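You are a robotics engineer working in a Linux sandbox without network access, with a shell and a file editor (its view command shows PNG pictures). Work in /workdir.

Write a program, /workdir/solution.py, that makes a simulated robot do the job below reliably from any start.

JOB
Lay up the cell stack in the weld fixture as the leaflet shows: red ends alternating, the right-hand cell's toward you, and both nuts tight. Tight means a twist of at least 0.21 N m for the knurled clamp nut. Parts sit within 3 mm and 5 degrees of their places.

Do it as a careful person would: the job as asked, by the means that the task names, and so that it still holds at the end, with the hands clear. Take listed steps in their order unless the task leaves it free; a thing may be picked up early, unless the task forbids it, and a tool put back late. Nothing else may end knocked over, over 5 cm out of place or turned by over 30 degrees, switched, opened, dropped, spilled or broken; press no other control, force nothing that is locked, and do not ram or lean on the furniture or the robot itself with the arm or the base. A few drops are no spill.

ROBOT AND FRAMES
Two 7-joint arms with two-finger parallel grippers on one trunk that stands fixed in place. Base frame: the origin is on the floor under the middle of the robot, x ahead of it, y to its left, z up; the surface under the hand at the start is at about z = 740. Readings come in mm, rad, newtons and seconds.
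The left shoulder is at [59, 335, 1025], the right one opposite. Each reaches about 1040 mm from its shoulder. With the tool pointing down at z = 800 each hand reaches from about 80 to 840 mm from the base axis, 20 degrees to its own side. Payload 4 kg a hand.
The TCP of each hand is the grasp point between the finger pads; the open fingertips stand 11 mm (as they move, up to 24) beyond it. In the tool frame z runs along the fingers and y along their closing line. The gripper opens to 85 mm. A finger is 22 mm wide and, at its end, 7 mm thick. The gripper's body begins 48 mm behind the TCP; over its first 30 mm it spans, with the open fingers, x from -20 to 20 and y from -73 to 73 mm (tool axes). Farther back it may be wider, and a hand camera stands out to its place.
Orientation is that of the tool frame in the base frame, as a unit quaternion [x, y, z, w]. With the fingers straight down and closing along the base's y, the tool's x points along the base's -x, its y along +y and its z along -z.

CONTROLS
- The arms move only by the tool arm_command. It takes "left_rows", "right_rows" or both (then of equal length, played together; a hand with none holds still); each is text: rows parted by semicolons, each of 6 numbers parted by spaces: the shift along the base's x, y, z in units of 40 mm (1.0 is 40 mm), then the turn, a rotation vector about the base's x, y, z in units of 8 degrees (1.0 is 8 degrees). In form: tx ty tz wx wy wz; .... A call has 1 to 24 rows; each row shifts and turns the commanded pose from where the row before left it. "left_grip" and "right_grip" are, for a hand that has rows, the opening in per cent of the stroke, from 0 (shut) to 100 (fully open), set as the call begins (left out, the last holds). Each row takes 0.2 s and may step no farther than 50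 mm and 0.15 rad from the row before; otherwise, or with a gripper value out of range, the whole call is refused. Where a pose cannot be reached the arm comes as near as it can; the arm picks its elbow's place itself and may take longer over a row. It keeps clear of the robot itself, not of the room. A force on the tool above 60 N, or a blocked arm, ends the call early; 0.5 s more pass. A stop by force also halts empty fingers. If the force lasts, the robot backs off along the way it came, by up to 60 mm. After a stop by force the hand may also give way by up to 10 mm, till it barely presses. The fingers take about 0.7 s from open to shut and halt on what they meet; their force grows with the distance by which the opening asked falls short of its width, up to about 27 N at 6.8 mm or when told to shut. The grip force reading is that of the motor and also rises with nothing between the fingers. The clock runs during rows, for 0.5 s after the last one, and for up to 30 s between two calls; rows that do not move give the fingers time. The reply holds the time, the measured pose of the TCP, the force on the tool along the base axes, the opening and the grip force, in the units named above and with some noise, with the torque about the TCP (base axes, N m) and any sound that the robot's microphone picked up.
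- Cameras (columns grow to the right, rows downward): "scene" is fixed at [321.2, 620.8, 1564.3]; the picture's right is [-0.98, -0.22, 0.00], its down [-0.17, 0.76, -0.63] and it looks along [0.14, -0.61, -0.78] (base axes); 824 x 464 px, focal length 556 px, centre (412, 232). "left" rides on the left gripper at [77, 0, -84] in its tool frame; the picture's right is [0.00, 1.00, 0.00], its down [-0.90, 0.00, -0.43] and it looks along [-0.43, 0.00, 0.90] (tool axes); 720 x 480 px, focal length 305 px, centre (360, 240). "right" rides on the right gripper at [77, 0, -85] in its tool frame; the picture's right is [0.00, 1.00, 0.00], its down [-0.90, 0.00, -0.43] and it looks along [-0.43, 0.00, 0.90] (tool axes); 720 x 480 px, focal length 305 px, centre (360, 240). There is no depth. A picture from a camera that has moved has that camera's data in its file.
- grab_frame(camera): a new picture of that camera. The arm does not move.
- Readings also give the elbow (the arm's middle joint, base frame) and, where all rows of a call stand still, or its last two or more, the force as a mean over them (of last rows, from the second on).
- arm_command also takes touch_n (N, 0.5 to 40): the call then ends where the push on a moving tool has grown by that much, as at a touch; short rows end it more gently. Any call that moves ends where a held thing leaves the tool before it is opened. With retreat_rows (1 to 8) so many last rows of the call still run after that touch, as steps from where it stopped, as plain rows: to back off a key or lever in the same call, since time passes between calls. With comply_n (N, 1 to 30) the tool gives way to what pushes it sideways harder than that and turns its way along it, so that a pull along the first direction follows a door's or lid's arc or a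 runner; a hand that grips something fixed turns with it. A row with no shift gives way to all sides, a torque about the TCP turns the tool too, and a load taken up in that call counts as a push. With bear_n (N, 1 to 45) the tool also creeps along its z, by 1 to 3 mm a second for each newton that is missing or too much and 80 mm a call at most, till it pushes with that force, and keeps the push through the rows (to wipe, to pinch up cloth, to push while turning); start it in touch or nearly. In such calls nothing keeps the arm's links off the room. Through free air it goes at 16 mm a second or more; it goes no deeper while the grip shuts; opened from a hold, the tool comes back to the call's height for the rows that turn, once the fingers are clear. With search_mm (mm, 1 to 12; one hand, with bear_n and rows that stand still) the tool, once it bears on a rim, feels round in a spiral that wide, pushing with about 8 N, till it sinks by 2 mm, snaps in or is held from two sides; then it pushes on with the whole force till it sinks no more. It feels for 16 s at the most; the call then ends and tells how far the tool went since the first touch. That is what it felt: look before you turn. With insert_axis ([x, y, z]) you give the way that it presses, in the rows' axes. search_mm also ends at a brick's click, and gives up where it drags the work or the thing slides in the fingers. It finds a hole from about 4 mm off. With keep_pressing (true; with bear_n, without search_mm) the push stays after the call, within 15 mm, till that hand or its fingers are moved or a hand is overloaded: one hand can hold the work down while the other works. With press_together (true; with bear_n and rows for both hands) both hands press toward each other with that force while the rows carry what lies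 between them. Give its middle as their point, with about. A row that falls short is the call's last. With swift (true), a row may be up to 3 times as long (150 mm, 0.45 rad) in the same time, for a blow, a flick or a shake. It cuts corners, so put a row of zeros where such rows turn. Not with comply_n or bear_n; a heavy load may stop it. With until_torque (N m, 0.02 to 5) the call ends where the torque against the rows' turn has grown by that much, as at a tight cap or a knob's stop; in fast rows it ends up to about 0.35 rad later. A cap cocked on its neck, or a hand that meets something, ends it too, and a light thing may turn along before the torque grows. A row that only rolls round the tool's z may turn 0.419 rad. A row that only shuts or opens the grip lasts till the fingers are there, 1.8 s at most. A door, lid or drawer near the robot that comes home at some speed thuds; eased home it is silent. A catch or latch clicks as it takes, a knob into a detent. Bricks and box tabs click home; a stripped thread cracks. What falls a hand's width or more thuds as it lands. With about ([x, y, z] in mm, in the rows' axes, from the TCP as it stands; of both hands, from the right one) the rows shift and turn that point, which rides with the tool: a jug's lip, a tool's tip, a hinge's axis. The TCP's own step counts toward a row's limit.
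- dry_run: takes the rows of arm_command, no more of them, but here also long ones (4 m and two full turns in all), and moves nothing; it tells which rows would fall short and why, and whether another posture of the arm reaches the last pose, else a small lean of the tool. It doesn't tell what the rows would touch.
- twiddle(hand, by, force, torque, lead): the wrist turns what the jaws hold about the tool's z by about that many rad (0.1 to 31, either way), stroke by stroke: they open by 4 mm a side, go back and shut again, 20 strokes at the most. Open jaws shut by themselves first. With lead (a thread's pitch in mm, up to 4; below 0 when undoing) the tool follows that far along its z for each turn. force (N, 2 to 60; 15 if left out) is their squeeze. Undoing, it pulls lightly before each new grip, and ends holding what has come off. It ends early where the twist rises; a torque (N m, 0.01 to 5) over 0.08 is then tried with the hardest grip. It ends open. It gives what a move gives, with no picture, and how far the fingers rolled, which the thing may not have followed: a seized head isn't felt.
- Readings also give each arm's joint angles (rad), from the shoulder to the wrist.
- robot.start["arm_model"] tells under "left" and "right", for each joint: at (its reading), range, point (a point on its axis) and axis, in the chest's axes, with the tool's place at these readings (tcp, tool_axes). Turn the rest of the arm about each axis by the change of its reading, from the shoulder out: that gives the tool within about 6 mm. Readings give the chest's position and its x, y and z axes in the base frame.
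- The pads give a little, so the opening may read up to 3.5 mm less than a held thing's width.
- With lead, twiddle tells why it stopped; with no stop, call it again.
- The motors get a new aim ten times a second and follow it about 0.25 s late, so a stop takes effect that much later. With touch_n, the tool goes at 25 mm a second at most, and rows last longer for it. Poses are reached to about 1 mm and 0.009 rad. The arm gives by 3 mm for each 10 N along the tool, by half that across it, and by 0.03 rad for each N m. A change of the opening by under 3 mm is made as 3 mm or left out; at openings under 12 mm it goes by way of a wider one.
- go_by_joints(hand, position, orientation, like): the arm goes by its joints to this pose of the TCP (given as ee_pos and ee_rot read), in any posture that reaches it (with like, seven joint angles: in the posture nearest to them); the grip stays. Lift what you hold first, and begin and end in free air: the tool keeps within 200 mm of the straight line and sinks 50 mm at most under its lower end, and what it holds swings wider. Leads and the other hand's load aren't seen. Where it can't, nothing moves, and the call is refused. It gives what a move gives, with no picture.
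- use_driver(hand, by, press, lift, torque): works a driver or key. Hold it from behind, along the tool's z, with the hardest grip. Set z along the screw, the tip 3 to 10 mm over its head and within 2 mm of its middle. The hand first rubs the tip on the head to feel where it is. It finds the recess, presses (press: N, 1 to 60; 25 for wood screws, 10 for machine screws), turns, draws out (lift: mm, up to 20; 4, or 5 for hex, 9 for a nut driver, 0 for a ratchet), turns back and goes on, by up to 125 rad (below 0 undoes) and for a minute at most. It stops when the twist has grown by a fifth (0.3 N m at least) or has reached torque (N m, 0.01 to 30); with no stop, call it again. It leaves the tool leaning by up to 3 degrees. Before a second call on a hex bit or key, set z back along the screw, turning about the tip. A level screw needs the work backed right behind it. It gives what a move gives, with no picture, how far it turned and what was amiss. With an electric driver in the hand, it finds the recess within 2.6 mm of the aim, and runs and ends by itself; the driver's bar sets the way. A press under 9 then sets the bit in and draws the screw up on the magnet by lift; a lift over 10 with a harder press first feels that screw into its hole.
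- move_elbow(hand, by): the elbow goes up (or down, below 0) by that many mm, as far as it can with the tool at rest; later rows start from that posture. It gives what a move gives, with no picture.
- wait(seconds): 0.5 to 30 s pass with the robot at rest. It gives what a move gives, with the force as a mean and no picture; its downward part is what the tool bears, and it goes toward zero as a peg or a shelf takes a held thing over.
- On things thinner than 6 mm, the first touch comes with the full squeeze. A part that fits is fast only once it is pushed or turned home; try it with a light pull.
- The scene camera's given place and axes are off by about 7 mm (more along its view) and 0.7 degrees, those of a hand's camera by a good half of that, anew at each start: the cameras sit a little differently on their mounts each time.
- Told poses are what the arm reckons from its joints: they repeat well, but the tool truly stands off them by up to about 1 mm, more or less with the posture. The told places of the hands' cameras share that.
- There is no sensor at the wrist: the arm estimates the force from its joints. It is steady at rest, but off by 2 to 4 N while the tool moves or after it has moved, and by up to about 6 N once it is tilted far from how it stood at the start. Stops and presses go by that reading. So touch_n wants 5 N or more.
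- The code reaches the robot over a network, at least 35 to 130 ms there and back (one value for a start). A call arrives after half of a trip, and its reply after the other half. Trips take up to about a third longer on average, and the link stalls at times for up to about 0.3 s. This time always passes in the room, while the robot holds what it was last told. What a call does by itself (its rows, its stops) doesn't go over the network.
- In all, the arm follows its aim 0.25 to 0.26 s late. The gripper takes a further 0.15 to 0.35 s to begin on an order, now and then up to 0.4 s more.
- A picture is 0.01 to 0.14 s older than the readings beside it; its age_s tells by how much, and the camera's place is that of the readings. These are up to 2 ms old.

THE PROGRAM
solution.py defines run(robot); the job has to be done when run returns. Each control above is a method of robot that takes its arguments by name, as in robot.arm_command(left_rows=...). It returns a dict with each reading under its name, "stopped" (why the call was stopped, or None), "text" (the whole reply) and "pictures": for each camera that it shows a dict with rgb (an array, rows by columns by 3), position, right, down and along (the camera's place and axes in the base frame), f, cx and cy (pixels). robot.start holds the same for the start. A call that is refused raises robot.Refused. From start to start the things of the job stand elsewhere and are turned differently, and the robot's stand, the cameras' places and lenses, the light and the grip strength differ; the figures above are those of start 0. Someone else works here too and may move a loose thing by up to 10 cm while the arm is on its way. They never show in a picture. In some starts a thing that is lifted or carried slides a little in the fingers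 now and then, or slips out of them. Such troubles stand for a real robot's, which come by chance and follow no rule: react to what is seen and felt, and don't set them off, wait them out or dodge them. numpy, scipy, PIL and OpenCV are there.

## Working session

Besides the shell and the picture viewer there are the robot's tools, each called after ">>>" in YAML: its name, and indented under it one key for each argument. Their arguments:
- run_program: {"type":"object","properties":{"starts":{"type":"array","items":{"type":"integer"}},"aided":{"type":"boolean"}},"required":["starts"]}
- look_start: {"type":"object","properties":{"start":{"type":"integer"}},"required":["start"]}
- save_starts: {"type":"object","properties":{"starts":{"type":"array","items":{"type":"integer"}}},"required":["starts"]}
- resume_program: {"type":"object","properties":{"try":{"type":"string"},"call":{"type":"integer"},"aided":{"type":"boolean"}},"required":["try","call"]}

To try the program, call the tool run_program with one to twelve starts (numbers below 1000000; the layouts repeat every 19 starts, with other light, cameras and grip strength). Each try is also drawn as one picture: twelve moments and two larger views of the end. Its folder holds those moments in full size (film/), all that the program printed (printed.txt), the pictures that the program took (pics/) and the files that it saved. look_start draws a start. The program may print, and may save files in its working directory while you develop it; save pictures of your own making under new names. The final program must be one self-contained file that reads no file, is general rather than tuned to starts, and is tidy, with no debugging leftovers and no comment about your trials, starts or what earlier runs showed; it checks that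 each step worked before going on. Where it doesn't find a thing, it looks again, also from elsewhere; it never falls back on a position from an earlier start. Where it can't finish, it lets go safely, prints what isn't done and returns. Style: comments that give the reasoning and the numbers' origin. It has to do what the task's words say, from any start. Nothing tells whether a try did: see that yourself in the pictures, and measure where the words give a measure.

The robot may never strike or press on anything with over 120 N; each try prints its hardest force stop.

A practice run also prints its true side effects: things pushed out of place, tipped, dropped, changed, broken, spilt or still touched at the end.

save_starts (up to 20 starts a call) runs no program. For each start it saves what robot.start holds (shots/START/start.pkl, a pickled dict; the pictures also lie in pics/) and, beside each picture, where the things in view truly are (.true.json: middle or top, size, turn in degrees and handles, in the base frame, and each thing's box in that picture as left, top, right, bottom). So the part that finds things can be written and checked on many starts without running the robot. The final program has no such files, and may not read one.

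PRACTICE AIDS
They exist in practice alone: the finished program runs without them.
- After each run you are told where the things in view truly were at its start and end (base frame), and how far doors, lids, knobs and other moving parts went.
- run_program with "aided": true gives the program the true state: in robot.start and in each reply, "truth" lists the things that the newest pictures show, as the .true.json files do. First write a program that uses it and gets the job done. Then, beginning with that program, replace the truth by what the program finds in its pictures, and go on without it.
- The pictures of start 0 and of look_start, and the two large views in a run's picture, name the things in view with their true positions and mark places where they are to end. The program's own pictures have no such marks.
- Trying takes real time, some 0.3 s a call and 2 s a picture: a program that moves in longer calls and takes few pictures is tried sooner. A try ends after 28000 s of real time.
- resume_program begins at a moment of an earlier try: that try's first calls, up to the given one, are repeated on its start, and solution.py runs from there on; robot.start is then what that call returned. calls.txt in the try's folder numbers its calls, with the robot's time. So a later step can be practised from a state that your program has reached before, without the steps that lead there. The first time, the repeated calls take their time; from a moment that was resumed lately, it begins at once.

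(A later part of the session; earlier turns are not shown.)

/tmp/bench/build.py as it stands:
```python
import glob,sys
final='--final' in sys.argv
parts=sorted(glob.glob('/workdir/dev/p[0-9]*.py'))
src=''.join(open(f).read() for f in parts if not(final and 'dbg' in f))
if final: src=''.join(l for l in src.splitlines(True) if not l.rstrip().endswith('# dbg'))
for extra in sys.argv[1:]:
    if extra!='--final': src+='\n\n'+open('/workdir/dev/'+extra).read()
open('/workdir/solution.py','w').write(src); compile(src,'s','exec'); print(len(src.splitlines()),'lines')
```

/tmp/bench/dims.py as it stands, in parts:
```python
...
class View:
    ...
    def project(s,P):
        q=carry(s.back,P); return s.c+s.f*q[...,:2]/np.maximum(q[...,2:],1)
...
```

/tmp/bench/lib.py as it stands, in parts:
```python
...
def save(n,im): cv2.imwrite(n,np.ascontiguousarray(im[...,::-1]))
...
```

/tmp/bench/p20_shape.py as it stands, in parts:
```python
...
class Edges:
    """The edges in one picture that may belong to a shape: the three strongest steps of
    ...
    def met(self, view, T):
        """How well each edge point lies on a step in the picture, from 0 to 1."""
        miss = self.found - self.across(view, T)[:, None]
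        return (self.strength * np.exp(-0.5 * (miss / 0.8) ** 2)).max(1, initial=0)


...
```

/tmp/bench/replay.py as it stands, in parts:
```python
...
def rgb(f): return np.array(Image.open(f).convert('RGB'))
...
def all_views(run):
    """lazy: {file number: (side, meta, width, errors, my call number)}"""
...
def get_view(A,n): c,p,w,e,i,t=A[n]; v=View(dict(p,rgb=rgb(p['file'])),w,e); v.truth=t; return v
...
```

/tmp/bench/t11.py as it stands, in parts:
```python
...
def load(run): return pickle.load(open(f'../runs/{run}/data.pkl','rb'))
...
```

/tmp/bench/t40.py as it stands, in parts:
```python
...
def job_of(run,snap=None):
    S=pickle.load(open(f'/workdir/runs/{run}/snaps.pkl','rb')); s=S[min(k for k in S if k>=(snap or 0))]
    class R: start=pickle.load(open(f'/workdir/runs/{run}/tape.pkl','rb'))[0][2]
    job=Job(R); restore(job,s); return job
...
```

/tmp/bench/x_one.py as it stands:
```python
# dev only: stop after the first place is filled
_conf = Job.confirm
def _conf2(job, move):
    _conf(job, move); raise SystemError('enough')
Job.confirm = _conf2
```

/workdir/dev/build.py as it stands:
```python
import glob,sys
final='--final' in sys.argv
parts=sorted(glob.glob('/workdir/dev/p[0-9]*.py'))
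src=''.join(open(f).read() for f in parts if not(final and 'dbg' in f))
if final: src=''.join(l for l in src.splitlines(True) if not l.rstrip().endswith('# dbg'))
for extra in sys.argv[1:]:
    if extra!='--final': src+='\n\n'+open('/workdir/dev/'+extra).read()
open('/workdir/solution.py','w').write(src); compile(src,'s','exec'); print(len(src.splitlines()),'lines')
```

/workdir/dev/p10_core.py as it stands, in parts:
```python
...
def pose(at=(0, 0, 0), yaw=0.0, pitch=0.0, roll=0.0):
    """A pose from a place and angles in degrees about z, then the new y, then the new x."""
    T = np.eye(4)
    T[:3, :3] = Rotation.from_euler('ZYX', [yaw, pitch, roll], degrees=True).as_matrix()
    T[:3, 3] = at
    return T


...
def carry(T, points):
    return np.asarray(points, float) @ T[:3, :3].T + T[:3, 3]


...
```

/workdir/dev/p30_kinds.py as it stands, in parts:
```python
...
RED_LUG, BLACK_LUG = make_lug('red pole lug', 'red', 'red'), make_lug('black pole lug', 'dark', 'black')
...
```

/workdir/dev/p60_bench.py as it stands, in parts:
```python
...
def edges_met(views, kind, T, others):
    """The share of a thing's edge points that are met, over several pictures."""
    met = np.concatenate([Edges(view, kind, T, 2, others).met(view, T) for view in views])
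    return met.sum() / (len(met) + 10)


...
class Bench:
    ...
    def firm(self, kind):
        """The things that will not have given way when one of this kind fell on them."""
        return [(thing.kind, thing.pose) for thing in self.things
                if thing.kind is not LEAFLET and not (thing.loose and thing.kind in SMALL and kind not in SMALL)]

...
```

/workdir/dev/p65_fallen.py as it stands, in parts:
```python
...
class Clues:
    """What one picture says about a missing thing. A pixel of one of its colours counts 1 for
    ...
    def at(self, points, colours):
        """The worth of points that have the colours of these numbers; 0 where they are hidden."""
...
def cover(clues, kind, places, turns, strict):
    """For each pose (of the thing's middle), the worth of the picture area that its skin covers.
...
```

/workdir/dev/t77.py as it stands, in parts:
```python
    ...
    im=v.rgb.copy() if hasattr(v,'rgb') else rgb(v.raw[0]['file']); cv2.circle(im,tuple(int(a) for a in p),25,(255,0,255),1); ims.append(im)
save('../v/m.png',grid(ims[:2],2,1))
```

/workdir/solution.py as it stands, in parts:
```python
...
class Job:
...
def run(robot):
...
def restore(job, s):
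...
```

```bash
cd /workdir/dev; cat mkresume.py; cat x_drop.py x_farm.py x_one.py
```

```text
# python3 mkresume.py run call [extra] -> builds solution.py that continues from that snapshot
import sys,pickle,base64,zlib,os,subprocess
name,call=sys.argv[1],int(sys.argv[2]); snapf=f'/workdir/runs/{name}/snaps.pkl'
if os.path.exists(snapf):
    S=pickle.load(open(snapf,'rb'))
    if call not in S: print('have',list(S)); sys.exit(1)
    s=S[call]
else:
    from replay import *
    job,_,ns=replay(name,call); s=state_of(job); pickle.dump({call:s},open(snapf,'wb'))
blob=base64.b64encode(zlib.compress(pickle.dumps(s))).decode()
open('resume_extra.py','w').write(f'''
import base64, zlib
_init = Job.__init__
def _resumed(job, robot):
    _init(job, robot); restore(job, pickle.loads(zlib.decompress(base64.b64decode("{blob}"))))
Job.__init__ = _resumed
''')
subprocess.run(['python3','build.py','resume_extra.py',*sys.argv[3:]])
# dev only: lets things fall on purpose, to practise the recovery
DROP = dict(kinds={'separator': 1, 'pressure plate': 1, 'cell': 1, 'clamp nut': 1, 'black pole lug': 1}, steps=9, seed=4, left=None, rng=None)
MOST_TROUBLES = 8
_follow, _lift, _jinit = Hand.follow, Job.lift, Job.__init__
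def _jinit2(job, robot):
    _jinit(job, robot); job.steps = job.steps[:DROP['steps']]
    DROP['rng'] = np.random.default_rng(int(abs(robot.start['right_ee_pos'][0] * 1000 + robot.start['left_ee_pos'][1] * 10)) + DROP['seed'])
Job.__init__ = _jinit2
def _lift2(job, move):
    DROP['left'] = None
    if not move.rescue and DROP['kinds'].get(move.thing.kind.name, 0) > 0 and not getattr(move.thing, 'again', 0):
        DROP['kinds'][move.thing.kind.name] -= 1; DROP['left'] = int(DROP['rng'].integers(3, 24))
    _lift(job, move)
Job.lift = _lift2
def _follow2(hand, poses, width=None):
    n = DROP['left']
    if hand.load and n is not None:
        if n < len(poses) - 1 or len(poses) > 11:
            n = min(n, len(poses) - 2); DROP['left'] = None; log('INJECT drop', hand.load.kind.name, n, len(poses))
            if n: hand.command(poses[:n + 1])
            hand.command(poses[n:n + 4], hand.width + 12); hand.grip(0)
            log('INJECT did not fall'); return
        DROP['left'] -= len(poses) - 1
    _follow(hand, poses, width)
Hand.follow = _follow2
# dev only: lets small parts fall over the stack, again and again
FARM = dict(kinds={'bridge busbar': 3, 'red pole lug': 2, 'black pole lug': 4}, rng=np.random.default_rng(5))
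MOST_TROUBLES = 30
_line_up = Job.line_up
def _line_up2(job, move, offset):
    hand, name, rng = move.hand, move.thing.kind.name, FARM['rng']
    if FARM['kinds'].get(name, 0) > 0:
        FARM['kinds'][name] -= 1
        by = np.r_[rng.uniform(-1, 1, 2) * rng.choice([4, 12, 30]), rng.uniform(25, 55)]
        hand.travel(shifted(move.goal @ hand.hold, by)); log('INJECT drop', name, by)
        hand.grip(hand.width + 12); hand.grip(0); log('INJECT did not fall')
    return _line_up(job, move, offset)
Job.line_up = _line_up2
# dev only: stop after the first place is filled
MOST_TROUBLES = 5
_conf = Job.confirm
def _conf2(job, move):
    _conf(job, move); raise SystemError('enough')
Job.confirm = _conf2
```

```bash
cd /workdir/dev; cat > mkresume.py <<'E'
# python3 mkresume.py RUN:CALL ... [extra.py] -> builds solution.py that continues from these snapshots (chosen by the clock)
import sys,pickle,base64,zlib,os,subprocess
out={}
for a in [a for a in sys.argv[1:] if ':' in a]:
    name,call=a.split(':'); call=int(call); S=pickle.load(open(f'/workdir/runs/{name}/snaps.pkl','rb'))
    if call not in S: print(name,'have',list(S)); sys.exit(1)
    tape=[r for n,k,r in pickle.load(open(f'/workdir/runs/{name}/tape.pkl','rb')) if isinstance(r,dict)]
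    t=next(r['t'] for r in tape[call::-1] if 't' in r); out[t]=S[call]; print(a,t)
blob=base64.b64encode(zlib.compress(pickle.dumps(out))).decode()
open('resume_extra.py','w').write(f'''
import base64, zlib
_init = Job.__init__
def _resumed(job, robot):
    S = pickle.loads(zlib.decompress(base64.b64decode("{blob}")))
    _init(job, robot); restore(job, S[min(S, key=lambda t: abs(t - robot.start['t']))])
Job.__init__ = _resumed
''')
subprocess.run(['python3','build.py','resume_extra.py',*[a for a in sys.argv[1:] if ':' not in a]])
E
python3 mkresume.py 036_start57:757 036_start54:891 036_start56:460 x_one.py
```

```text
2681 lines
036_start57:757 1773.4
036_start54:891 1995.5
036_start56:460 975.5
```

>>> resume_program:
  try: "036_start56"
  call: 460
  aided: true

```text
start 56: the program ran to its end; ended at 1207 s after 83 calls; force stops 0; side effects: none; picture: runs/037_start56/film.png
truly, at the start (base frame, mm): prismatic cell middle [417.0, 407.0, 787.0], turned -127.0 degrees; prismatic cell middle [532.0, 234.0, 793.0], turned -90.0 degrees; prismatic cell middle [532.0, 176.0, 793.0], turned -90.0 degrees; prismatic cell middle [532.0, 118.0, 793.0], turned -90.0 degrees; pressure plate middle [542.0, -245.0, 788.0], turned -90.0 degrees; pressure plate middle [542.0, -405.0, 788.0], turned -90.0 degrees; insulating separator middle [542.0, -284.0, 786.0], turned -90.0 degrees; insulating separator middle [542.0, -326.0, 786.0], turned -90.0 degrees; insulating separator middle [542.0, -364.0, 786.0], turned -90.0 degrees; busbar carrier middle [347.0, -301.0, 753.0], turned -90.0 degrees; bridge busbar middle [646.0, 360.0, 750.0], turned 66.0 degrees; bridge busbar middle [406.0, 178.0, 750.0], turned 171.0 degrees; bridge busbar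 middle [337.0, -65.0, 750.0], turned 83.0 degrees; black pole lug middle [289.0, 191.0, 751.0], turned 98.0 degrees; red pole lug middle [359.0, 233.0, 751.0], turned 20.0 degrees; knurled clamp nut middle [322.0, 66.0, 748.0], turned -62.0 degrees
truly, at the end (base frame, mm): prismatic cell middle [497.0, -80.0, 801.0], turned -90.0 degrees; prismatic cell middle [498.0, -111.0, 801.0], turned 90.0 degrees; prismatic cell middle [497.0, -50.0, 801.0], turned 90.0 degrees; prismatic cell middle [497.0, -20.0, 801.0], turned -90.0 degrees; pressure plate middle [497.0, -128.0, 796.0], turned -90.0 degrees; pressure plate middle [497.0, -1.0, 796.0], turned -90.0 degrees; insulating separator middle [498.0, -65.0, 794.0], turned 90.0 degrees; insulating separator middle [497.0, -35.0, 794.0], turned -90.0 degrees; insulating separator middle [498.0, -95.0, 794.0], turned -90.0 degrees; busbar carrier middle [347.0, -301.0, 753.0], turned -90.0 degrees; bridge busbar middle [646.0, 360.0, 750.0], turned 66.0 degrees; bridge busbar middle [406.0, 178.0, 750.0], turned 171.0 degrees; bridge busbar middle [337.0, -65.0, 750.0], turned 83.0 degrees; black pole lug middle [289.0, 191.0, 751.0], turned 98.0 degrees; red pole lug middle [359.0, 233.0, 751.0], turned 20.0 degrees; knurled clamp nut middle [322.0, 66.0, 748.0], turned -62.0 degrees
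Trouble: the cell slipped out of the fingers
Trouble: the cell slipped out of the fingers
CRASH
```

>>> resume_program:
  try: "036_start57"
  call: 757
  aided: true

```text
start 57: the program ran to its end; ended at 2679 s after 268 calls; force stops 0; side effects: none; picture: runs/038_start57/film.png
truly, at the start (base frame, mm): prismatic cell middle [632.0, 242.0, 793.0], turned -90.0 degrees; prismatic cell middle [632.0, 184.0, 793.0], turned -90.0 degrees; prismatic cell middle [632.0, 126.0, 793.0], turned -90.0 degrees; prismatic cell middle [632.0, 68.0, 793.0], turned -90.0 degrees; pressure plate middle [642.0, -295.0, 788.0], turned -90.0 degrees; pressure plate middle [642.0, -455.0, 788.0], turned -90.0 degrees; insulating separator middle [642.0, -334.0, 786.0], turned -90.0 degrees; insulating separator middle [642.0, -376.0, 786.0], turned -90.0 degrees; insulating separator middle [642.0, -414.0, 786.0], turned -90.0 degrees; busbar carrier middle [460.0, -378.0, 753.0], turned -84.0 degrees; bridge busbar middle [610.0, 348.0, 750.0], turned 39.0 degrees; bridge busbar middle [417.0, 140.0, 750.0], turned -61.0 degrees; bridge busbar middle [411.0, 274.0, 750.0], turned -160.0 degrees; black pole lug middle [503.0, 74.0, 751.0], turned 20.0 degrees; red pole lug middle [395.0, 18.0, 751.0], turned -57.0 degrees; knurled clamp nut middle [446.0, -43.0, 748.0], turned -20.0 degrees
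truly, at the end (base frame, mm): prismatic cell middle [597.0, -69.0, 801.0], turned -90.0 degrees; prismatic cell middle [598.0, -100.0, 801.0], turned 90.0 degrees; prismatic cell middle [597.0, -160.0, 801.0], turned 90.0 degrees; prismatic cell middle [596.0, -130.0, 801.0], turned -90.0 degrees; pressure plate middle [597.0, -51.0, 796.0], turned -90.0 degrees; insulating separator middle [597.0, -115.0, 794.0], turned -90.0 degrees; insulating separator middle [597.0, -84.0, 794.0], turned -90.0 degrees; insulating separator middle [597.0, -145.0, 794.0], turned -90.0 degrees; busbar carrier middle [598.0, -115.0, 858.0], turned -90.0 degrees; bridge busbar middle [543.0, -115.0, 859.0], turned 90.0 degrees; bridge busbar middle [653.0, -85.0, 859.0], turned -91.0 degrees; bridge busbar middle [652.0, -146.0, 859.0], turned -90.0 degrees; black pole lug middle [543.0, -68.0, 860.0], turned -90.0 degrees; red pole lug middle [543.0, -161.0, 860.0], turned -88.0 degrees; knurled clamp nut middle [597.0, -19.0, 862.0], turned -107.0 degrees; knurled clamp nut middle [597.0, -211.0, 862.0], turned -54.0 degrees
solution.py:2543: UserWarning: Gimbal lock detected. Setting third angle to zero since it is not possible to uniquely determine all angles.
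  self.advance(places)
Trouble: no black pole lug was found
Trouble: the right arm fell short of its aim
CRASH
```

>>> resume_program:
  try: "036_start54"
  call: 891
  aided: true

```text
start 54: the program ran to its end; ended at 2518 s after 163 calls; force stops 0; side effects: none; picture: runs/039_start54/film.png
truly, at the start (base frame, mm): prismatic cell middle [582.0, 292.0, 793.0], turned -90.0 degrees; prismatic cell middle [582.0, 234.0, 793.0], turned -90.0 degrees; prismatic cell middle [582.0, 176.0, 793.0], turned -90.0 degrees; prismatic cell middle [582.0, 118.0, 793.0], turned -90.0 degrees; pressure plate middle [592.0, -245.0, 788.0], turned -90.0 degrees; pressure plate middle [592.0, -405.0, 788.0], turned -90.0 degrees; insulating separator middle [592.0, -284.0, 786.0], turned -90.0 degrees; insulating separator middle [592.0, -326.0, 786.0], turned -90.0 degrees; insulating separator middle [592.0, -364.0, 786.0], turned -90.0 degrees; busbar carrier middle [403.0, -344.0, 753.0], turned -92.0 degrees; bridge busbar middle [677.0, 350.0, 750.0], turned 119.0 degrees; bridge busbar middle [363.0, 132.0, 750.0], turned 75.0 degrees; bridge busbar middle [456.0, 319.0, 750.0], turned 104.0 degrees; black pole lug middle [707.0, -75.0, 751.0], turned 20.0 degrees; red pole lug middle [356.0, -153.0, 751.0], turned 103.0 degrees; knurled clamp nut middle [372.0, -29.0, 748.0], turned 78.0 degrees
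truly, at the end (base frame, mm): prismatic cell middle [548.0, -80.0, 801.0], turned -90.0 degrees; prismatic cell middle [548.0, -110.0, 801.0], turned 90.0 degrees; prismatic cell middle [546.0, -49.0, 801.0], turned 90.0 degrees; prismatic cell middle [548.0, -19.0, 801.0], turned -90.0 degrees; pressure plate middle [548.0, -1.0, 796.0], turned -90.0 degrees; pressure plate middle [547.0, -128.0, 796.0], turned -90.0 degrees; insulating separator middle [546.0, -65.0, 794.0], turned -90.0 degrees; insulating separator middle [548.0, -35.0, 794.0], turned -90.0 degrees; insulating separator middle [547.0, -95.0, 794.0], turned -90.0 degrees; busbar carrier middle [547.0, -65.0, 858.0], turned -90.0 degrees; bridge busbar middle [492.0, -64.0, 859.0], turned 90.0 degrees; bridge busbar middle [602.0, -35.0, 859.0], turned 89.0 degrees; bridge busbar middle [602.0, -96.0, 859.0], turned 89.0 degrees; black pole lug middle [493.0, -20.0, 860.0], turned -90.0 degrees; red pole lug middle [492.0, -110.0, 860.0], turned 89.0 degrees; knurled clamp nut middle [547.0, 31.0, 862.0], turned 72.0 degrees
CRASH
```

```bash
cd /workdir/dev; for r in 037_start56 038_start57 039_start54; do echo == $r; grep -v "  held\|anchor\|TRUTH gauge\|in hand\|not allowed\|  new\|hover\|inspect\|  way\|^ *File\|^    \|Traceback" ../runs/$r/log.txt | cut -c1-200; done
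```

```text
== 037_start56
[9 1002s]   sighting cell [648.91 279.84 740.  ] 0.38 (635.04 48.96 765.72 | -90.12 11.56 7.28) TRUTH (array([ 2.  , -0.08,  2.38]), 90, 7.0)
[18 1052s]   sighting cell [629.26  94.09 740.  ] 0.42 (634.95 49.88 765.99 | -89.63 10.99 7.44) TRUTH (array([ 2.14, -0.98,  1.71]), 90, 7.0)
[19 1052s] STAGE cell RESCUE  left cost 6.9 raise side [-55   0  94   0   0  90] w 20 depth 2.2 lean 88 (634.95 49.88 765.99 | -89.63 10.99 7.44) -> (634.16 36.75 753.23 | -0.00 10.99 7.44)
[26 1093s]   gripped 20.7 21.6 [-0.9  0.4  1.7] (2.05 -0.46 -1.02 | 0.05 -0.30 0.22)
[27 1097s]    !! arm_command stopped in row 16 (left hand): the held thing left the tool; the commanded pose is now the measured one []
[27 1097s] TROUBLE the cell slipped out of the fingers
[28 1098s]    !! arm_command stopped in row 1 (left hand): the held thing left the tool; the commanded pose is now the measured one []
[37 1114s] cell 4 from the right   left cost 1.5 place side [ 0  0 91  0  0  0] w 26 depth 14.0 lean 12 (641.42 37.79 747.57 | 0.91 6.44 6.62) -> (495.16 -18.51 754.00 | 0.00 0.00 0.06)
[45 1131s]   gripped 26.5 21.7 [-1.5 -0.7  1.6] (-0.29 -0.33 -1.08 | 0.20 0.22 0.36)
[46 1133s]    !! arm_command stopped in row 5 (left hand): the held thing left the tool; the commanded pose is now the measured one []
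[46 1133s] TROUBLE the cell slipped out of the fingers
[57 1160s] cell 4 from the right   left cost 6.8 place side [  0   0  91   0   0 180] w 26 depth 14.0 lean -6 (642.17 37.44 747.16 | 0.74 6.44 5.94) -> (495.16 -18.51 754.00 | 0.00 0.00 0.06)
[66 1184s]   gripped 26.5 21.4 [ 0.8 -0.2  2.3] (-0.34 -0.15 0.41 | -0.21 -0.00 0.06)
[76 1199s]   fed False short 16 (0.07 -0.24 16.06 | -0.22 -0.04 -0.16) [ 0.5 -1.4 -5.7]
[83 1206s]   seated [0.69 0.69] 0.69 (-1.24 0.36 -1.50 | 0.27 0.43 0.31) [0.69 0.69 0.69 0.23 0.26 0.19 0.22 0.17]
SystemError: enough

[83 1206s] real time 152 cpu 75
== 038_start57
[9 1795s]   sighting black pole lug [375.77  -0.41 740.  ] 0.39 (500.29 84.18 760.30 | 180.00 -0.00 32.28) TRUTH (array([ 0.71, -0.18,  1.8 ]), 180, 122.0)
[18 1840s]   sighting black pole lug [500.29  84.18 740.  ] 0.41 (499.96 82.97 760.30 | -180.00 0.00 -148.48) TRUTH (array([1.04, 1.03, 1.8 ]), 180, 122.0)
[20 1875s] STAGE black pole lug RESCUE  left cost 5.9 lift side [  0   0   0   0 180   0] w 21 depth 7.5 lean 42 (499.96 82.97 760.30 | -180.00 0.00 -148.48) -> (396.34 -114.86 752.00 | 0.00 -90.00 90
[26 1885s]   gripped 20.8 23.8 [-2.6 -3.1 -0.4] (-0.02 -0.21 0.57 | 0.44 0.27 -0.06)
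[28 1888s]   TRUTH lifted off [ 0.84 -0.07  1.4 ] tilt 180 mine 179.0
[34 1901s]   set down (0.68 -0.65 0.37 | -0.00 0.44 0.05) [ 0.3 -1.6  4.3]
[47 1929s]   sighting black pole lug [ 396.34 -125.96  740.  ] 0.2 (396.98 -114.06 752.15 | 180.00 -78.00 -91.16) TRUTH (array([0.24, 0.91, 0.15]), 103, 179.0)
[56 1973s]   sighting black pole lug [ 396.76 -124.91  740.  ] 0.19 (397.78 -114.10 752.15 | 180.00 78.00 85.76) TRUTH (array([0.03, 0.92, 0.15]), 103, 179.0)
[90 2079s]   sighting black pole lug [ 398. -132.  740.] 0.24 (396.77 -113.91 752.15 | 180.00 -78.00 -90.45) TRUTH (array([0.32, 0.76, 0.15]), 103, 179.0)
[99 2130s]   sighting black pole lug [ 396.68 -124.76  740.  ] 0.24 (396.86 -113.90 752.15 | -180.00 78.00 88.99) TRUTH (array([0.33, 0.76, 0.15]), 103, 179.0)
[99 2130s]   UNTWIST right [ -13.29   53.11 -102.9   115.79   62.28   88.01   69.39] [ 355.87 -122.59  951.4    -0.79  -11.26   -5.1 ] 
[101 2166s]   untwisted [-21.2   14.73   0.    83.08   0.11  82.22 111.1 ] [ 448.67 -480.49 1078.9    -0.08    0.08  -90.  ]
[112 2193s]   sighting black pole lug [ 566. -656.  740.] 0.02 (695.23 -698.43 757.91 | 155.52 3.60 79.36) TRUTH [([397.0, -124.0, 750.0], 103, 179.0)]
[121 2234s]   sighting black pole lug [ 714. -652.  740.] 0.01 (842.77 -743.00 764.50 | -137.12 22.66 -136.71) TRUTH [([397.0, -124.0, 750.0], 103, 179.0)]
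[153 2321s]   sighting black pole lug [ 398. -124.  740.] 0.24 (396.97 -113.90 752.15 | 180.00 -78.00 -90.56) TRUTH (array([0.14, 0.75, 0.15]), 103, 179.0)
[162 2368s]   sighting black pole lug [ 396.86 -124.75  740.  ] 0.16 (400.46 -133.20 751.15 | -54.48 -22.12 13.73) TRUTH (array([ 1.05,  1.01, -7.13]), 103, 179.0)
[172 2422s]   sighting black pole lug [ 694. -660.  740.] 0.05 (814.40 -691.80 739.33 | -173.37 -2.34 -88.74) TRUTH [([397.0, -124.0, 750.0], 103, 179.0)]
[181 2462s]   sighting black pole lug [ 570. -640.  740.] 0.05 (706.46 -689.29 744.02 | -153.02 7.24 -179.31) TRUTH [([397.0, -124.0, 750.0], 103, 179.0)]
[181 2462s] TROUBLE no black pole lug was found
[213 2558s]   sighting black pole lug [ 398. -132.  740.] 0.23 (396.92 -113.86 752.15 | 180.00 -78.00 -90.67) TRUTH (array([0.21, 0.72, 0.15]), 103, 179.0)
[218 2558s] STAGE black pole lug RESCUE  right cost 9.8 place side [  2   0  22   0   0 180] w 16 depth 14.7 lean 52 (396.92 -113.86 752.15 | 180.00 -78.00 -90.67) -> (416.33 -94.85 740.00 | 0.00 0.00
[224 2599s]   gripped 16.0 23.7 [-0.4  1.6 -0.2] (0.10 0.82 -0.36 | 0.23 0.06 0.02)
[226 2603s]   TRUTH lifted off [-0.35  0.66  0.29] tilt 103 mine 102.3
[229 2612s]   SHORT right [395.93 -94.85 816.23  -0.   -51.94   0.  ] (-74.90 0.00 -57.83 | -0.26 -0.37 0.25) [112.01  36.78  61.99 142.9  -53.57 -16.39 171.77]
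[229 2612s] TROUBLE the right arm fell short of its aim
[231 2614s]   SHORT right [396.34 -94.46 921.23 -51.94   0.   -90.  ] (-0.38 0.03 0.44 | -64.04 -28.51 -44.73) [117.11  38.39  70.82 141.81 -51.11  -9.8  171.2 ]
[231 2614s]   UNTWIST right [117.11  38.39  70.82 141.81 -51.11  -9.8  171.2 ] [396.37 -95.05 921.26  -0.29 -51.8   -0.64] black pole lug
[233 2624s]   untwisted [-19.42  14.61   2.41  83.08  -0.52  82.22 111.78] [ 450.07 -480.85 1079.36   -0.08   -0.08  -90.  ]
[238 2634s]   set down (-0.17 -0.03 0.00 | 0.06 0.21 -0.18) [-3.7  0.6  0.9]
[243 2643s] black lug   left cost 3.3 place side [   0    0   22    0    0 -120] w 16 depth 14.7 lean 0 (396.34 -114.86 740.00 | 0.00 0.00 90.00) -> (541.31 -69.28 848.80 | 0.00 0.00 -179.97)
[251 2658s]   gripped 16.0 24.1 [ 0.8 -0.9 -0.9] (-0.71 -0.30 -0.45 | -0.03 -0.16 -0.15)
[261 2671s]   fed False short 0 (-0.17 0.01 0.69 | 0.02 0.17 -0.09) [-1.5 -0.3  4.6]
[268 2679s]   seated [0.69 0.63] 0.66 (-0.53 -0.61 0.56 | 0.02 -0.04 0.12) [0.66 0.66]
SystemError: enough

[268 2679s] real time 718 cpu 366
== 039_start54
[12 2026s]   sighting black pole lug [ 808.81 -151.26  740.  ] 0.15 (722.13 -281.97 739.33 | 14.62 -9.28 -164.88) TRUTH (array([-3.07, -8.18, -0.93]), 98, 90.0)
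[22 2081s]   sighting black pole lug [ 723.07 -278.82  740.  ] 0.24 (718.88 -276.09 750.68 | -98.00 -0.00 -178.05) TRUTH (array([ 0.74,  0.07, -0.13]), 98, 90.0)
[56 2187s]   sighting black pole lug [ 718. -288.  740.] 0.25 (718.97 -276.21 750.68 | 98.00 -0.00 1.28) TRUTH (array([ 0.78,  0.2 , -0.13]), 98, 90.0)
[66 2240s]   sighting black pole lug [ 719.22 -287.2   740.  ] 0.26 (719.28 -276.22 750.68 | -98.00 0.00 -178.66) TRUTH (array([ 0.46,  0.21, -0.13]), 98, 90.0)
[76 2291s]   sighting black pole lug [ 498. -592.  740.] 0.01 (624.19 -680.78 747.59 | -172.89 -34.98 -29.93) TRUTH [([720.0, -287.0, 749.0], 98, 90.0)]
[84 2316s]   sighting black pole lug [538. 112. 740.] 0.12 (601.85 -79.26 851.62 | 177.77 -1.41 179.10) TRUTH [([720.0, -287.0, 749.0], 98, 90.0)]
[115 2421s]   sighting black pole lug [ 718. -288.  740.] 0.26 (719.28 -276.27 750.68 | 98.00 -0.00 1.14) TRUTH (array([ 0.5 ,  0.26, -0.13]), 98, 90.0)
[116 2421s] STAGE black pole lug RESCUE  right cost 8.4 place side [  0   2  22   0   0 -90] w 16 depth 14.7 lean 52 (719.28 -276.27 750.68 | 98.00 -0.00 1.14) -> (366.94 -63.97 740.00 | 0.00 0.00 0.0
[122 2463s]   gripped 15.5 25.9 [-1.8 -2.9  1. ] (0.74 0.30 -0.68 | 0.04 0.16 -0.20)
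[124 2467s]   TRUTH lifted off [-1.83  0.61  0.13] tilt 98 mine 96.8
[130 2480s]   set down (-0.19 1.49 0.62 | -0.20 0.13 -0.13) [-3.4  2.7  1.1]
[133 2482s] black lug   right cost 2.4 place side [ 0  0 22  0  0  0] w 16 depth 14.7 lean 0 (366.94 -63.97 740.00 | 0.00 0.00 0.00) -> (491.93 -18.44 848.80 | 0.00 0.00 0.01)
[142 2498s]   gripped 15.9 25.8 [-1.3  0.3  0.4] (-0.61 -0.04 -0.37 | -0.32 0.23 0.00)
[156 2511s]   fed False short 0 (0.13 -0.02 1.58 | -0.05 -0.02 0.09) [-2.6 -1.9  7.8]
[163 2518s]   seated [0.67 0.66] 0.66 (0.21 0.11 1.09 | 0.18 0.42 -0.37) [0.66 0.66]
SystemError: enough

[163 2518s] real time 405 cpu 204
```

```bash
cd /workdir/dev; cat > t80.py <<'E'
from t40 import *
run='038_start57'; A,S=all_views(run); job=job_of(run,0); b=job.bench
views=[get_view(A,n) for n in A if 48<=A[n][4]<=56][-4:]
T=pose((396.9,-113.9,752.15),-90.5,-78,180); kind=BLACK_LUG
clues=[Clues(v,kind,b) for v in views]; middle=pose(kind.height/2*Z)
print(edges_met(views,kind,T,b.firm(kind)),cover(clues,kind,(T@middle)[None,:3,3],Rotation.from_matrix(T[None,:3,:3]),1))
ims=[]
for v in views:
    e=Edges(v,kind,T,2,b.firm(kind)); m=e.met(v,T); p=v.project(carry(T,e.points)); c=v.project(carry(T,(0,0,11))).astype(int)
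    im=rgb(v.raw[0]['file'])[c[1]-25:c[1]+25,c[0]-25:c[0]+25]; im=cv2.resize(im,None,fx=7,fy=7,interpolation=cv2.INTER_CUBIC); raw=im.copy()
    for q,ok in zip(p,m): cv2.circle(im,tuple(((q-c+25+0.5)*7).astype(int)),2,(0,255,0) if ok else (255,0,0),-1)
    ims+=[vs(raw,im)]; print(len(m),m.mean())
save('../v/m.png',hs(*ims))
E
python3 t80.py; grep -n "class Edges" -A62 p20*.py
```

```text
0.6444129775180517 [-0.]
150 0.63930864480255
102 0.628325947451888
90 0.7211905339044968
102 0.6634392194246632
133:class Edges:
134-    """The edges in one picture that may belong to a shape: the three strongest steps of
135-    colour on a short line across each of its visible edge points."""
136-
137-    def __init__(self, view, shape, T, reach, others=()):
138-        eye = view.camera[:3, 3]
139-        local_eye = carry(inv(T), eye)
140-        points, tangents, lines = shape.facing(local_eye)
141-        world = carry(T, points)
142-        keep = view.shows(world, 3) & ~shape.hides(local_eye, points, -0.3)
143-        for other, where in others:
144-            back = inv(where)
145-            keep[keep] = ~other.hides(carry(back, eye), carry(back, world[keep]), 0.8)
146-        world, self.points = world[keep], points[keep]
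147-        # The points of one edge share an error: 0.3 px of blur, and that of its bevel.
148-        shared = 0.3 ** 2 + (shape.bevel * view.f / np.linalg.norm(world - eye, axis=1)) ** 2
149-        self.weights = 1 / (0.7 ** 2 + shared * np.bincount(lines[keep])[lines[keep]])
150-        start = view.project(world)
151-        along = view.project(world + 0.5 * tangents[keep] @ T[:3, :3].T) - start
152-        along /= np.maximum(np.linalg.norm(along, axis=1, keepdims=True), 1e-9)
153-        self.normals = along[:, ::-1] * (1, -1)
154-        self.found = self.strength = np.zeros((0, 3))
155-        if not len(start):
156-            return
157-        # Half-pixel steps across the edge, averaged over 3 px along it against the grain.
158-        across = np.arange(-reach - 1.5, reach + 1.6, 0.5)
159-        line = start[:, None] + across[:, None] * self.normals[:, None]
160-        profile = sum(view.sample(line + s * along[:, None]) for s in (-1.2, 0, 1.2)) / 3
161-        slope = np.linalg.norm(profile[:, 2:] - profile[:, :-2], axis=2)
162-        left, mid, right = slope[:, :-2], slope[:, 1:-1], slope[:, 2:]
163-        peaks = np.where((mid >= left) & (mid > right), mid, 0)
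164-        place = across[2:-2] + 0.25 * (left - right) / np.minimum(left - 2 * mid + right, -1e-6)
165-        best = np.argsort(-peaks, axis=1)[:, :3]
166-        peaks = np.take_along_axis(peaks, best, 1)
167-        # A sharpened picture rings beside each edge, so weak steps next to strong ones count little.
168-        self.strength = peaks ** 2 / (peaks ** 2 + 8 ** 2 + (0.4 * peaks[:, :1]) ** 2)
169-        self.found = np.take_along_axis(place, best, 1) + (start * self.normals).sum(1)[:, None]
170-
171-    def across(self, view, T):
172-        return (view.project(carry(T, self.points)) * self.normals).sum(1)
173-
174-    def met(self, view, T):
175-        """How well each edge point lies on a step in the picture, from 0 to 1."""
176-        miss = self.found - self.across(view, T)[:, None]
177-        return (self.strength * np.exp(-0.5 * (miss / 0.8) ** 2)).max(1, initial=0)
178-
179-
180-def fit(scene, spread, reaches, start=None):
181-    """Finds the numbers x for which scene(x), a list of (view, shape, pose, what may hide it),
182-    lies on the pictures' edges. spread tells how far each number may be from 0, and reaches how
183-    many pixels are searched in each round. Gives x and, for each entry, how well each of its
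184-    visible edge points is met (0 to 1)."""
185-    spread = np.array(spread, float)
186-    x = np.zeros(len(spread)) if start is None else np.array(start, float)
187-    for reach in reaches:
188-        edges = [Edges(view, shape, T, reach, others) for view, shape, T, others in scene(x)]
189-
190-        def across(numbers):
191-            return np.concatenate([e.across(view, T) for e, (view, _, T, _) in zip(edges, scene(numbers))])
192-
193-        found = np.concatenate([e.found for e in edges])
194-        strength = np.concatenate([e.strength for e in edges])
195-        weights = np.concatenate([e.weights for e in edges])
```

View /workdir/v/m.png

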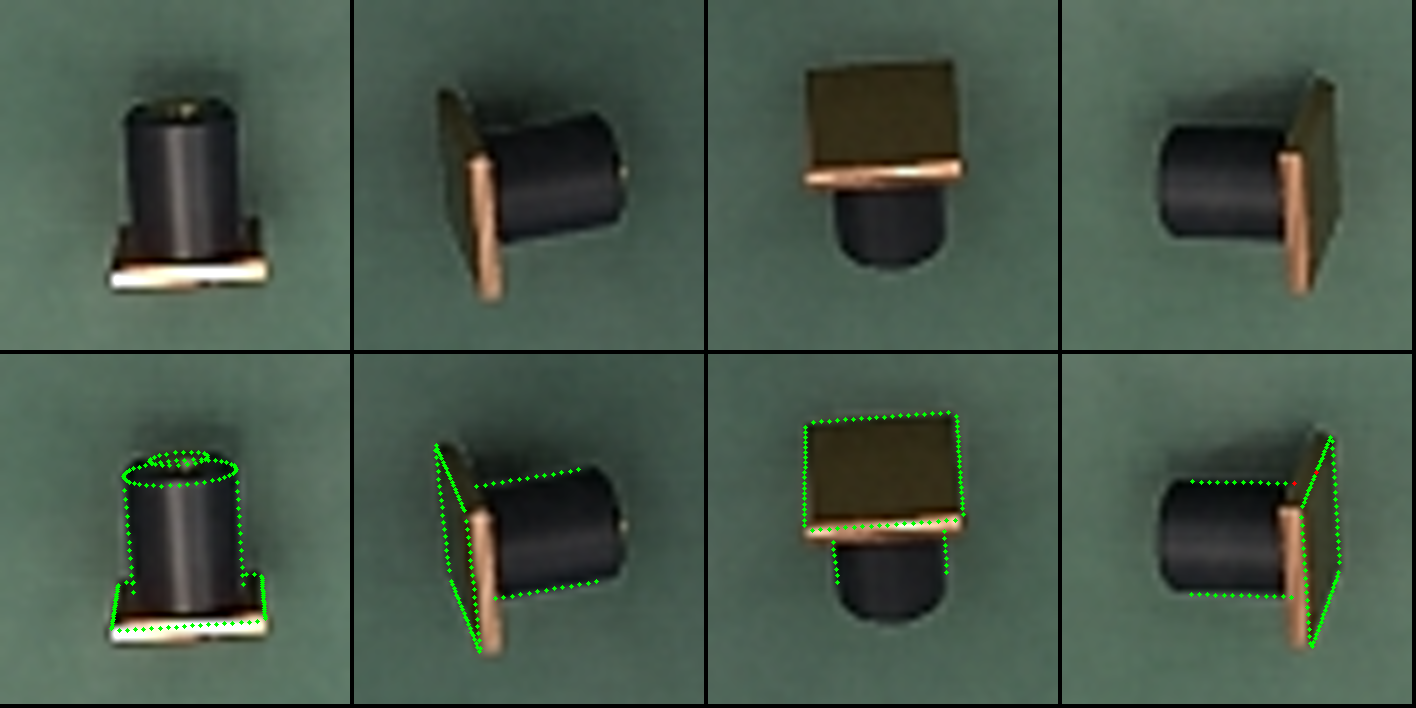

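```bash
cd /workdir/dev; sed -n 1,58p p65*.py; grep -n "^COLOURS" -B3 -A26 p40*.py; cat >> t80.py <<'E'
cols,pts,nor=(np.array(p) for p in zip(*kind.skin))
for c in clues:
    W=carry(T,pts); vis=((c.view.camera[:3,3]-W)*(nor@T[:3,:3].T)).sum(1)>0
    for n,name in enumerate(kind.colours):
        k=vis&(cols==name); w=c.at(np.float32(W[k]),n); px=c.view.project(W[k]).astype(int); im=rgb(c.view.raw[0]['file'])
        print(name,k.sum(),np.round(np.percentile(w,[10,50,90]),2) if k.any() else '',np.median(im[px[:,1],px[:,0]],0) if k.any() else '',end=' | ')
    print(getattr(c.view,'gain',None))
E
python3 t80.py | tail -4
```

```text
# ---------------------------------------------------------------- finding a thing that has fallen

MAT = Shape()
MAT.solid((-2000, -2000, 0), (2000, 2000, BENCH_Z))


class Clues:
    """What one picture says about a missing thing. A pixel of one of its colours counts 1 for
    it, but only 0.2 if what is known to be there has that colour too. Any other counts -1, save
    those of another missing thing. A steel plate also mirrors the fixture's floor and the
    separators. The leaflet shows all the parts, so it counts for none."""

    def __init__(self, view, kind, bench):
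        grid = np.stack(np.meshgrid(*[np.arange(1, n, 3) for n in view.size]), -1)
        eye, rays = view.camera[:3, 3], view.rays(grid.reshape(-1, 2))
        bare = bench.is_bare(view.on_plane(grid.reshape(-1, 2), BENCH_Z))
        depths = [np.where(bare, 1e4, 2e4), np.where(bare, 2e4, 1e4)]
        depths += [other.meets(carry(inv(T), eye), rays @ T[:3, :3], 1.5) for other, T in bench.others()]
        owner, depth = np.argmin(depths, 0), np.min(depths, 0)
        # Where the mat has not been seen, there may be any dull thing.
        expected = collections.defaultdict(bool, bench=owner == 0, grey=owner == 1, dark=owner == 1)
        for n, (other, T) in enumerate(bench.others(), 2):
            points = carry(inv(T), eye + rays * depth[:, None])
            for name in other.colours + ('yellow',) * (other is PLATE):
                low, high = other.zones.get(name, (-math.inf, math.inf))
                expected[name] |= (owner == n) & ((points > low) & (points < high)).all(1)

        def pixels(values):
            return values.reshape(grid.shape[:2]).repeat(3, 0).repeat(3, 1)[:view.size[1], :view.size[0]]

        known = np.max([view.colour(name) * pixels(where) for name, where in expected.items()], 0)
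        printed = pixels(np.isin(owner, [n for n, thing in enumerate(bench.things, 2) if thing.kind is LEAFLET]))
        self.depth = np.where(printed, np.inf, pixels(np.float32(depth)))
        value = np.where(printed, 1, 2 - 0.8 * known / 255)
        excused = [other.colours[0] for other in bench.missing() if other is not kind] + ['slate'] * (kind is PLATE)
        least = np.max([0 * view.open] + [view.colour(name) for name in excused], 0)
        mirrored = view.colour('yellow') * (kind is PLATE and SEPARATOR not in bench.missing())
        self.worth = np.float32([(np.maximum(cv2.add(view.colour(name), mirrored) * value, least) / 255 - 1) * view.open
                                 for name in kind.colours])
        self.obstacles = solids([(MAT, np.eye(4))] + bench.firm(kind))
        # As a picture, the clues show the thing's outline and little else.
        self.view = copy.copy(view)
        self.view.image = cv2.GaussianBlur(np.maximum(self.worth.max(0), 0.2) * 100, (0, 0), 1)[..., None].repeat(3, 2)

    def at(self, points, colours):
        """The worth of points that have the colours of these numbers; 0 where they are hidden."""
        view = self.view
        seen = points @ np.float32(view.back[:3, :3].T) + np.float32(view.back[:3, 3])
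        column, row = ((seen[..., i] / np.maximum(seen[..., 2], 1) * view.f + view.centre[i] + 0.5).astype(np.int32) for i in (0, 1))
        shown = (column > 0) & (column < view.size[0]) & (row > 0) & (row < view.size[1])
        column, row = column * shown, row * shown
        return self.worth[colours, row, column] * (shown & (seen[..., 2] < self.depth[row, column] + 4))


def cover(clues, kind, places, turns, strict):
    """For each pose (of the thing's middle), the worth of the picture area that its skin covers.
9-
10-# Ranges of log(red / green), log(blue / green) and log(brightest / 128), taken from samples
11-# of each material in pictures whose light is evened out on the green bench mat.
12:COLOURS = {'bench': ((-0.45, -0.12), (-0.33, -0.04), (-0.8, 0.5)),
13-           'slate': ((-0.55, -0.05), (0.0, 0.45), (-0.8, 0.8)),
14-           'cream': ((-0.06, 0.2), (-0.3, 0.08), (0.05, 9)),
15-           'beige': ((-0.1, 0.2), (-0.36, 0.08), (-9, 9)),
16-           'pale': ((-0.12, 0.18), (-0.2, 0.18), (-0.2, 9)),
17-           'grey': ((-0.19, 0.18), (-0.18, 0.22), (-0.6, 9)),
18-           'blue': ((-9, -0.08), (0.1, 9), (-9, 9)),
19-           'dark': ((-0.15, 0.25), (-0.2, 0.28), (-9, 0.0)),
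20-           'black': ((-0.15, 0.9), (-0.7, 0.28), (-9, -0.25)),
21-           'red': ((0.35, 9), (-0.2, 9), (-9, 9)),
22-           'orange': ((0.28, 9), (-9, -0.3), (-9, 9)),
23-           'yellow': ((-0.1, 0.32), (-9, -0.25), (-9, 9)),
24-           'brass': ((-0.08, 0.28), (-1.3, 0.0), (-0.4, 9)),
25-           'metal': ((-0.06, 0.85), (-1.3, 0.0), (-0.4, 9))}
26-
27-
28-class View:
29-    """One picture of a hand's camera."""
30-
31-    def __init__(self, picture, width, errors):
32-        self.f = picture['f']
33-        self.centre = np.array([picture['cx'], picture['cy']]) - 0.5
34-        self.told = pose(picture['position'])
35-        axes = np.transpose([picture['right'], picture['down'], picture['along']])
36-        self.told[:3, :3] = Rotation.from_matrix(axes).as_matrix()
37-        self.correct(errors)
38-        self.image = cv2.GaussianBlur(np.asarray(picture['rgb'], np.float32), (0, 0), 0.7)
black 20 [-1.    0.72  1.  ] [24.  29.  26.5] | metal 15 [-1.   -1.    0.85] [39. 45. 33.] | None
black 10 [0.36 1.   1.  ] [29.  31.5 34. ] | metal 16 [-1.   -1.   -0.45] [46.5 50.  38. ] | None
black 10 [-1.  1.  1.] [39.5 36.5 36. ] | metal 16 [-1. -1. -1.] [50. 43. 23.] | None
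black 10 [-1.    0.77  1.  ] [29.5 33.  34.5] | metal 16 [-1.   -1.    0.95] [60. 59. 40.] | None
```

```bash
cd /workdir/dev; sed -n 1,60p p30*.py; cat tb.sh; sed -n 1,60p t64.py | cut -c1-260
```

```text
# ---------------------------------------------------------------- the things of the job
# Sizes in mm, measured by fitting these shapes to close pictures. Each thing's frame is under
# the middle of its foot; in the finished stack its axes are the fixture's (x away from the
# robot, y to the left), or those turned by half a turn.

class Kind(Shape):
    """A sort of thing: its shape, and the patches of colour by which it is first spotted."""

    def __init__(self, name, count, height, period, step, colours):
        super().__init__(step)
        self.name, self.count, self.height, self.colours = name, count, height, colours
        self.period = period        # the turn (degrees) after which it looks the same; 0: round
        self.mass = 0.0             # kg, where it matters
        self.patches = []           # (colour, points); the search starts from the very first point
        self.skin = []              # (colour, point, normal) on all sides, to find it when it has fallen
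        self.zones = {}             # for a colour that it has only in one part, the corners of a box round that
        self.rests = [(0, 0)]       # the pitches and rolls, either way, at which it lies still on the mat

    def paint(self, colour, xs, ys, z):
        self.patches.append((colour, np.array([(x, y, z) for x in xs for y in ys], float)))
        if colour in self.colours:
            self.skin += [(colour, point, Z) for point in self.patches[-1][1]]

    def paint_ring(self, colour, half_x, half_y, z):
        a = np.radians(np.arange(15, 360, 30))
        self.patches.append((colour, np.c_[half_x * np.cos(a), half_y * np.sin(a), z + 0 * a]))

    def coat(self, colour, low, high, faces):
        """Skin along the rims of some of a box's faces, which are given by their normals."""
        low, high = np.array(low, float), np.array(high, float)
        for face in faces:
            lines = [[(a, b)[int(n > 0)]] if n else np.linspace(a + 2, b - 2, 2 + int((b - a) / 22))
                     for a, b, n in zip(low, high, face)]
            self.skin += [(colour, point, face) for point in np.array(list(itertools.product(*lines)))
                          if (np.minimum(point - low, high - point) < 2.1).sum() > 1]

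    def coat_rod(self, colour, radius, z0, z1):
        for out in (pose(yaw=yaw)[:3, 0] for yaw in range(0, 360, 36)):
            self.skin += [(colour, radius * out + z * Z, out) for z in (z0 + 2, z1 - 2)]

    def coat_disc(self, colour, radius, z, face):
        self.skin += [(colour, radius * pose(yaw=yaw)[:3, 0] + z * Z, face) for yaw in range(0, 360, 36)]


PITCH = 30.33           # of the cells and the separators' slots
PLATE_Y = 63.4          # the pressure plates' slots
STUD_Y = 96.0
TERMINAL_X = 55.0
FLOOR, COMB_TOP, STUD_TOP = 14.0, 62.0, 128.0


def make_fixture():
    kind = Kind('weld fixture', 1, STUD_TOP, 180, 3.0, ('slate', 'beige', 'pale'))
    kind.zones = dict.fromkeys(('beige', 'pale'), ((-100, -120, FLOOR + 1), (100, 120, 135)))
    kind.frame(0, 0, 12.2, 96.9, 116.9)
    kind.solid((-96.9, -116.9, 0), (96.9, 116.9, 12.2))
    for a in (-1, 1):
        # The combs' walls are upright to 58.3; above that their teeth are chamfered.
#!/bin/bash
python3 t64.py 0 2 "$@" 2>&1 | grep -v "Warn\|def show\|  new cl\|FORGET\|^\[0" > /tmp/o0 &  python3 t64.py 1 2 "$@" 2>&1 | grep -v "Warn\|def show\|  new cl\|FORGET\|^\[0" > /tmp/o1; wait; sort /tmp/o0 /tmp/o1
# finder bench: python3 t64.py make | python3 t64.py part nparts [kind]
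from t45 import *
if sys.argv[1]=='make':
    C=[]
    for run in sorted(os.listdir('../runs')):
        if not re.match('0(2[3-9]|3)',run) or not os.path.exists(f'../runs/{run}/snaps.pkl'): continue
        seen=collections.Counter()
        try: cs=list(cases(run))
        except Exception as e: print(run,e); continue
        for A,S,c,kind,near,old in cs:
            if not any(k<=c for k in S): continue
            ns=[n for n in sorted(A) if A[n][4]<=c][-4:]; tr=A[ns[-1]][5]
            if not tr or len(ns)<4: continue
            tr={(t['name'],tuple(t['centre'])):t for n in ns for t in (A[n][5]['things'] if isinstance(A[n][5],dict) else A[n][5]) if kind.name in t['name']}.values()
            s=dict(S[max(k for k in S if k<=c)]); b=bench_of(s)
            keep=[o for o,t in zip(s['things'],b.things) if not(t.kind is kind and (not true_near(list(tr),kind,t.pose) or t.fallen and norm(t.middle[:2]-near[:2])<150))]
            s=dict(things=keep,bare=s['bare']); b=bench_of(s)
            un=[t for t in tr if all(norm(o.middle-t['centre'])>12 for o in b.of(kind)) and norm(np.array(t['centre'][:2])-near[:2])<120 and t['centre'][2]>700]
            key=(kind.name,tuple(np.round(np.array(un[0]['centre'])/15)) if un else None); seen[key]+=1
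            if seen[key]<=(2 if un else 1): C.append(dict(run=run,c=c,kind=kind.name,near=near,old=old,A={n:A[n] for n in ns},s=s,un=un))
    pickle.dump(C,open('cases.pkl','wb')); print(len(C),collections.Counter((c['kind'],bool(c['un'])) for c in C))
else:
    C=[c for c in pickle.load(open('cases.pkl','rb')) if len(sys.argv)<4 or any(k in '%s %s:%d'%(c['kind'],c['run'],c['c']) for k in sys.argv[3:])]
    for c in C[int(sys.argv[1])::int(sys.argv[2])]:
        kind=KINDS[c['kind']]; vs_=[get_view(c['A'],n) for n in c['A']]; b=bench_of(c['s']); t0=time.time(); b.take_in(vs_); b.find_leaflet()
        if kind not in b.missing(): print(kind.name,'standing',c['run'],c['c']); continue
        sc,th=fallen_sighting(vs_,kind,b,c['near'],180); t=true_near(c['un'],kind,th.pose); tl=tilt_of(th.pose)
        ok=t and norm(t[0])<(5.5 if kind is not CARRIER else 12) and min(abs(t[1]-tl),abs(180-t[1]-tl))<6
        print('%-9s %-3s %s:%d old %s new %.2f %s %.0fs'%(kind.name[:9],'OK' if ok else 'BAD' if c['un'] else 'neg',c['run'],c['c'],c['old'],sc,'' if ok or not c['un'] else (np.round(th.middle),round(tl),c['un'][0]['centre'],c['un'][0]['tilt']),time.time()-t0)
```

```bash
cd /workdir/dev; timeout 500 python3 t64.py make 2>&1 | tail -3; (./tb.sh "pole lug" > /tmp/before.txt; cat /tmp/before.txt | cut -c1-150)
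```

```text
205 Counter({('cell', True): 73, ('separator', True): 42, ('pressure plate', True): 26, ('black pole lug', True): 18, ('bridge busbar', True): 11, ('clamp nut', True): 8, ('cell', False): 7, ('clamp nut', False): 5, ('red pole lug', True): 4, ('black pole lug', False): 4, ('pressure plate', False): 2, ('busbar carrier', True): 2, ('red pole lug', False): 2, ('bridge busbar', False): 1})
black pol BAD 038_start57:56 old 0.19 new 0.17 (array([576., -37., 864.]), 155, [397.0, -124.0, 750.0], 103) 22s
black pol OK  034_start48:190 old 0.13 new 0.48  15s
black pol OK  034_start48:241 old 0.13 new 0.44  20s
black pol OK  036_start54:843 old 0.27 new 0.27  37s
black pol OK  036_start54:852 old 0.27 new 0.27  31s
black pol OK  036_start54:993 old 0.23 new 0.23  29s
black pol OK  036_start57:721 old 0.4 new 0.40  29s
black pol OK  036_start57:730 old 0.45 new 0.45  29s
black pol OK  036_start57:774 old 0.44 new 0.44  24s
black pol OK  036_start57:792 old 0.46 new 0.46  19s
black pol OK  036_start57:824 old 0.31 new 0.45  24s
black pol OK  036_start57:856 old 0.46 new 0.46  19s
black pol OK  036_start57:872 old 0.46 new 0.46  20s
black pol OK  036_start59:850 old 0.44 new 0.44  25s
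black pol OK  038_start57:18 old 0.41 new 0.41  20s
black pol OK  038_start57:47 old 0.2 new 0.21  28s
black pol OK  039_start54:22 old 0.24 new 0.24  33s
black pol OK  039_start54:56 old 0.25 new 0.25  20s
black pol neg 034_start48:223 old 0.23 new 0.31  35s
black pol neg 036_start54:913 old 0.14 new 0.17  36s
black pol neg 038_start57:9 old 0.39 new 0.41  28s
black pol neg 039_start54:12 old 0.15 new 0.16  26s
red pole  OK  033_start50:1011 old 0.12 new 0.29  25s
red pole  OK  033_start50:924 old 0.1 new 0.30  17s
red pole  OK  034_start48:343 old 0.42 new 0.52  20s
red pole  OK  034_start48:482 old 0.39 new 0.49  14s
red pole  neg 030_start47:710 old 0.04 new 0.12  30s
red pole  neg 033_start50:959 old 0.0 new 0.01  11s
```

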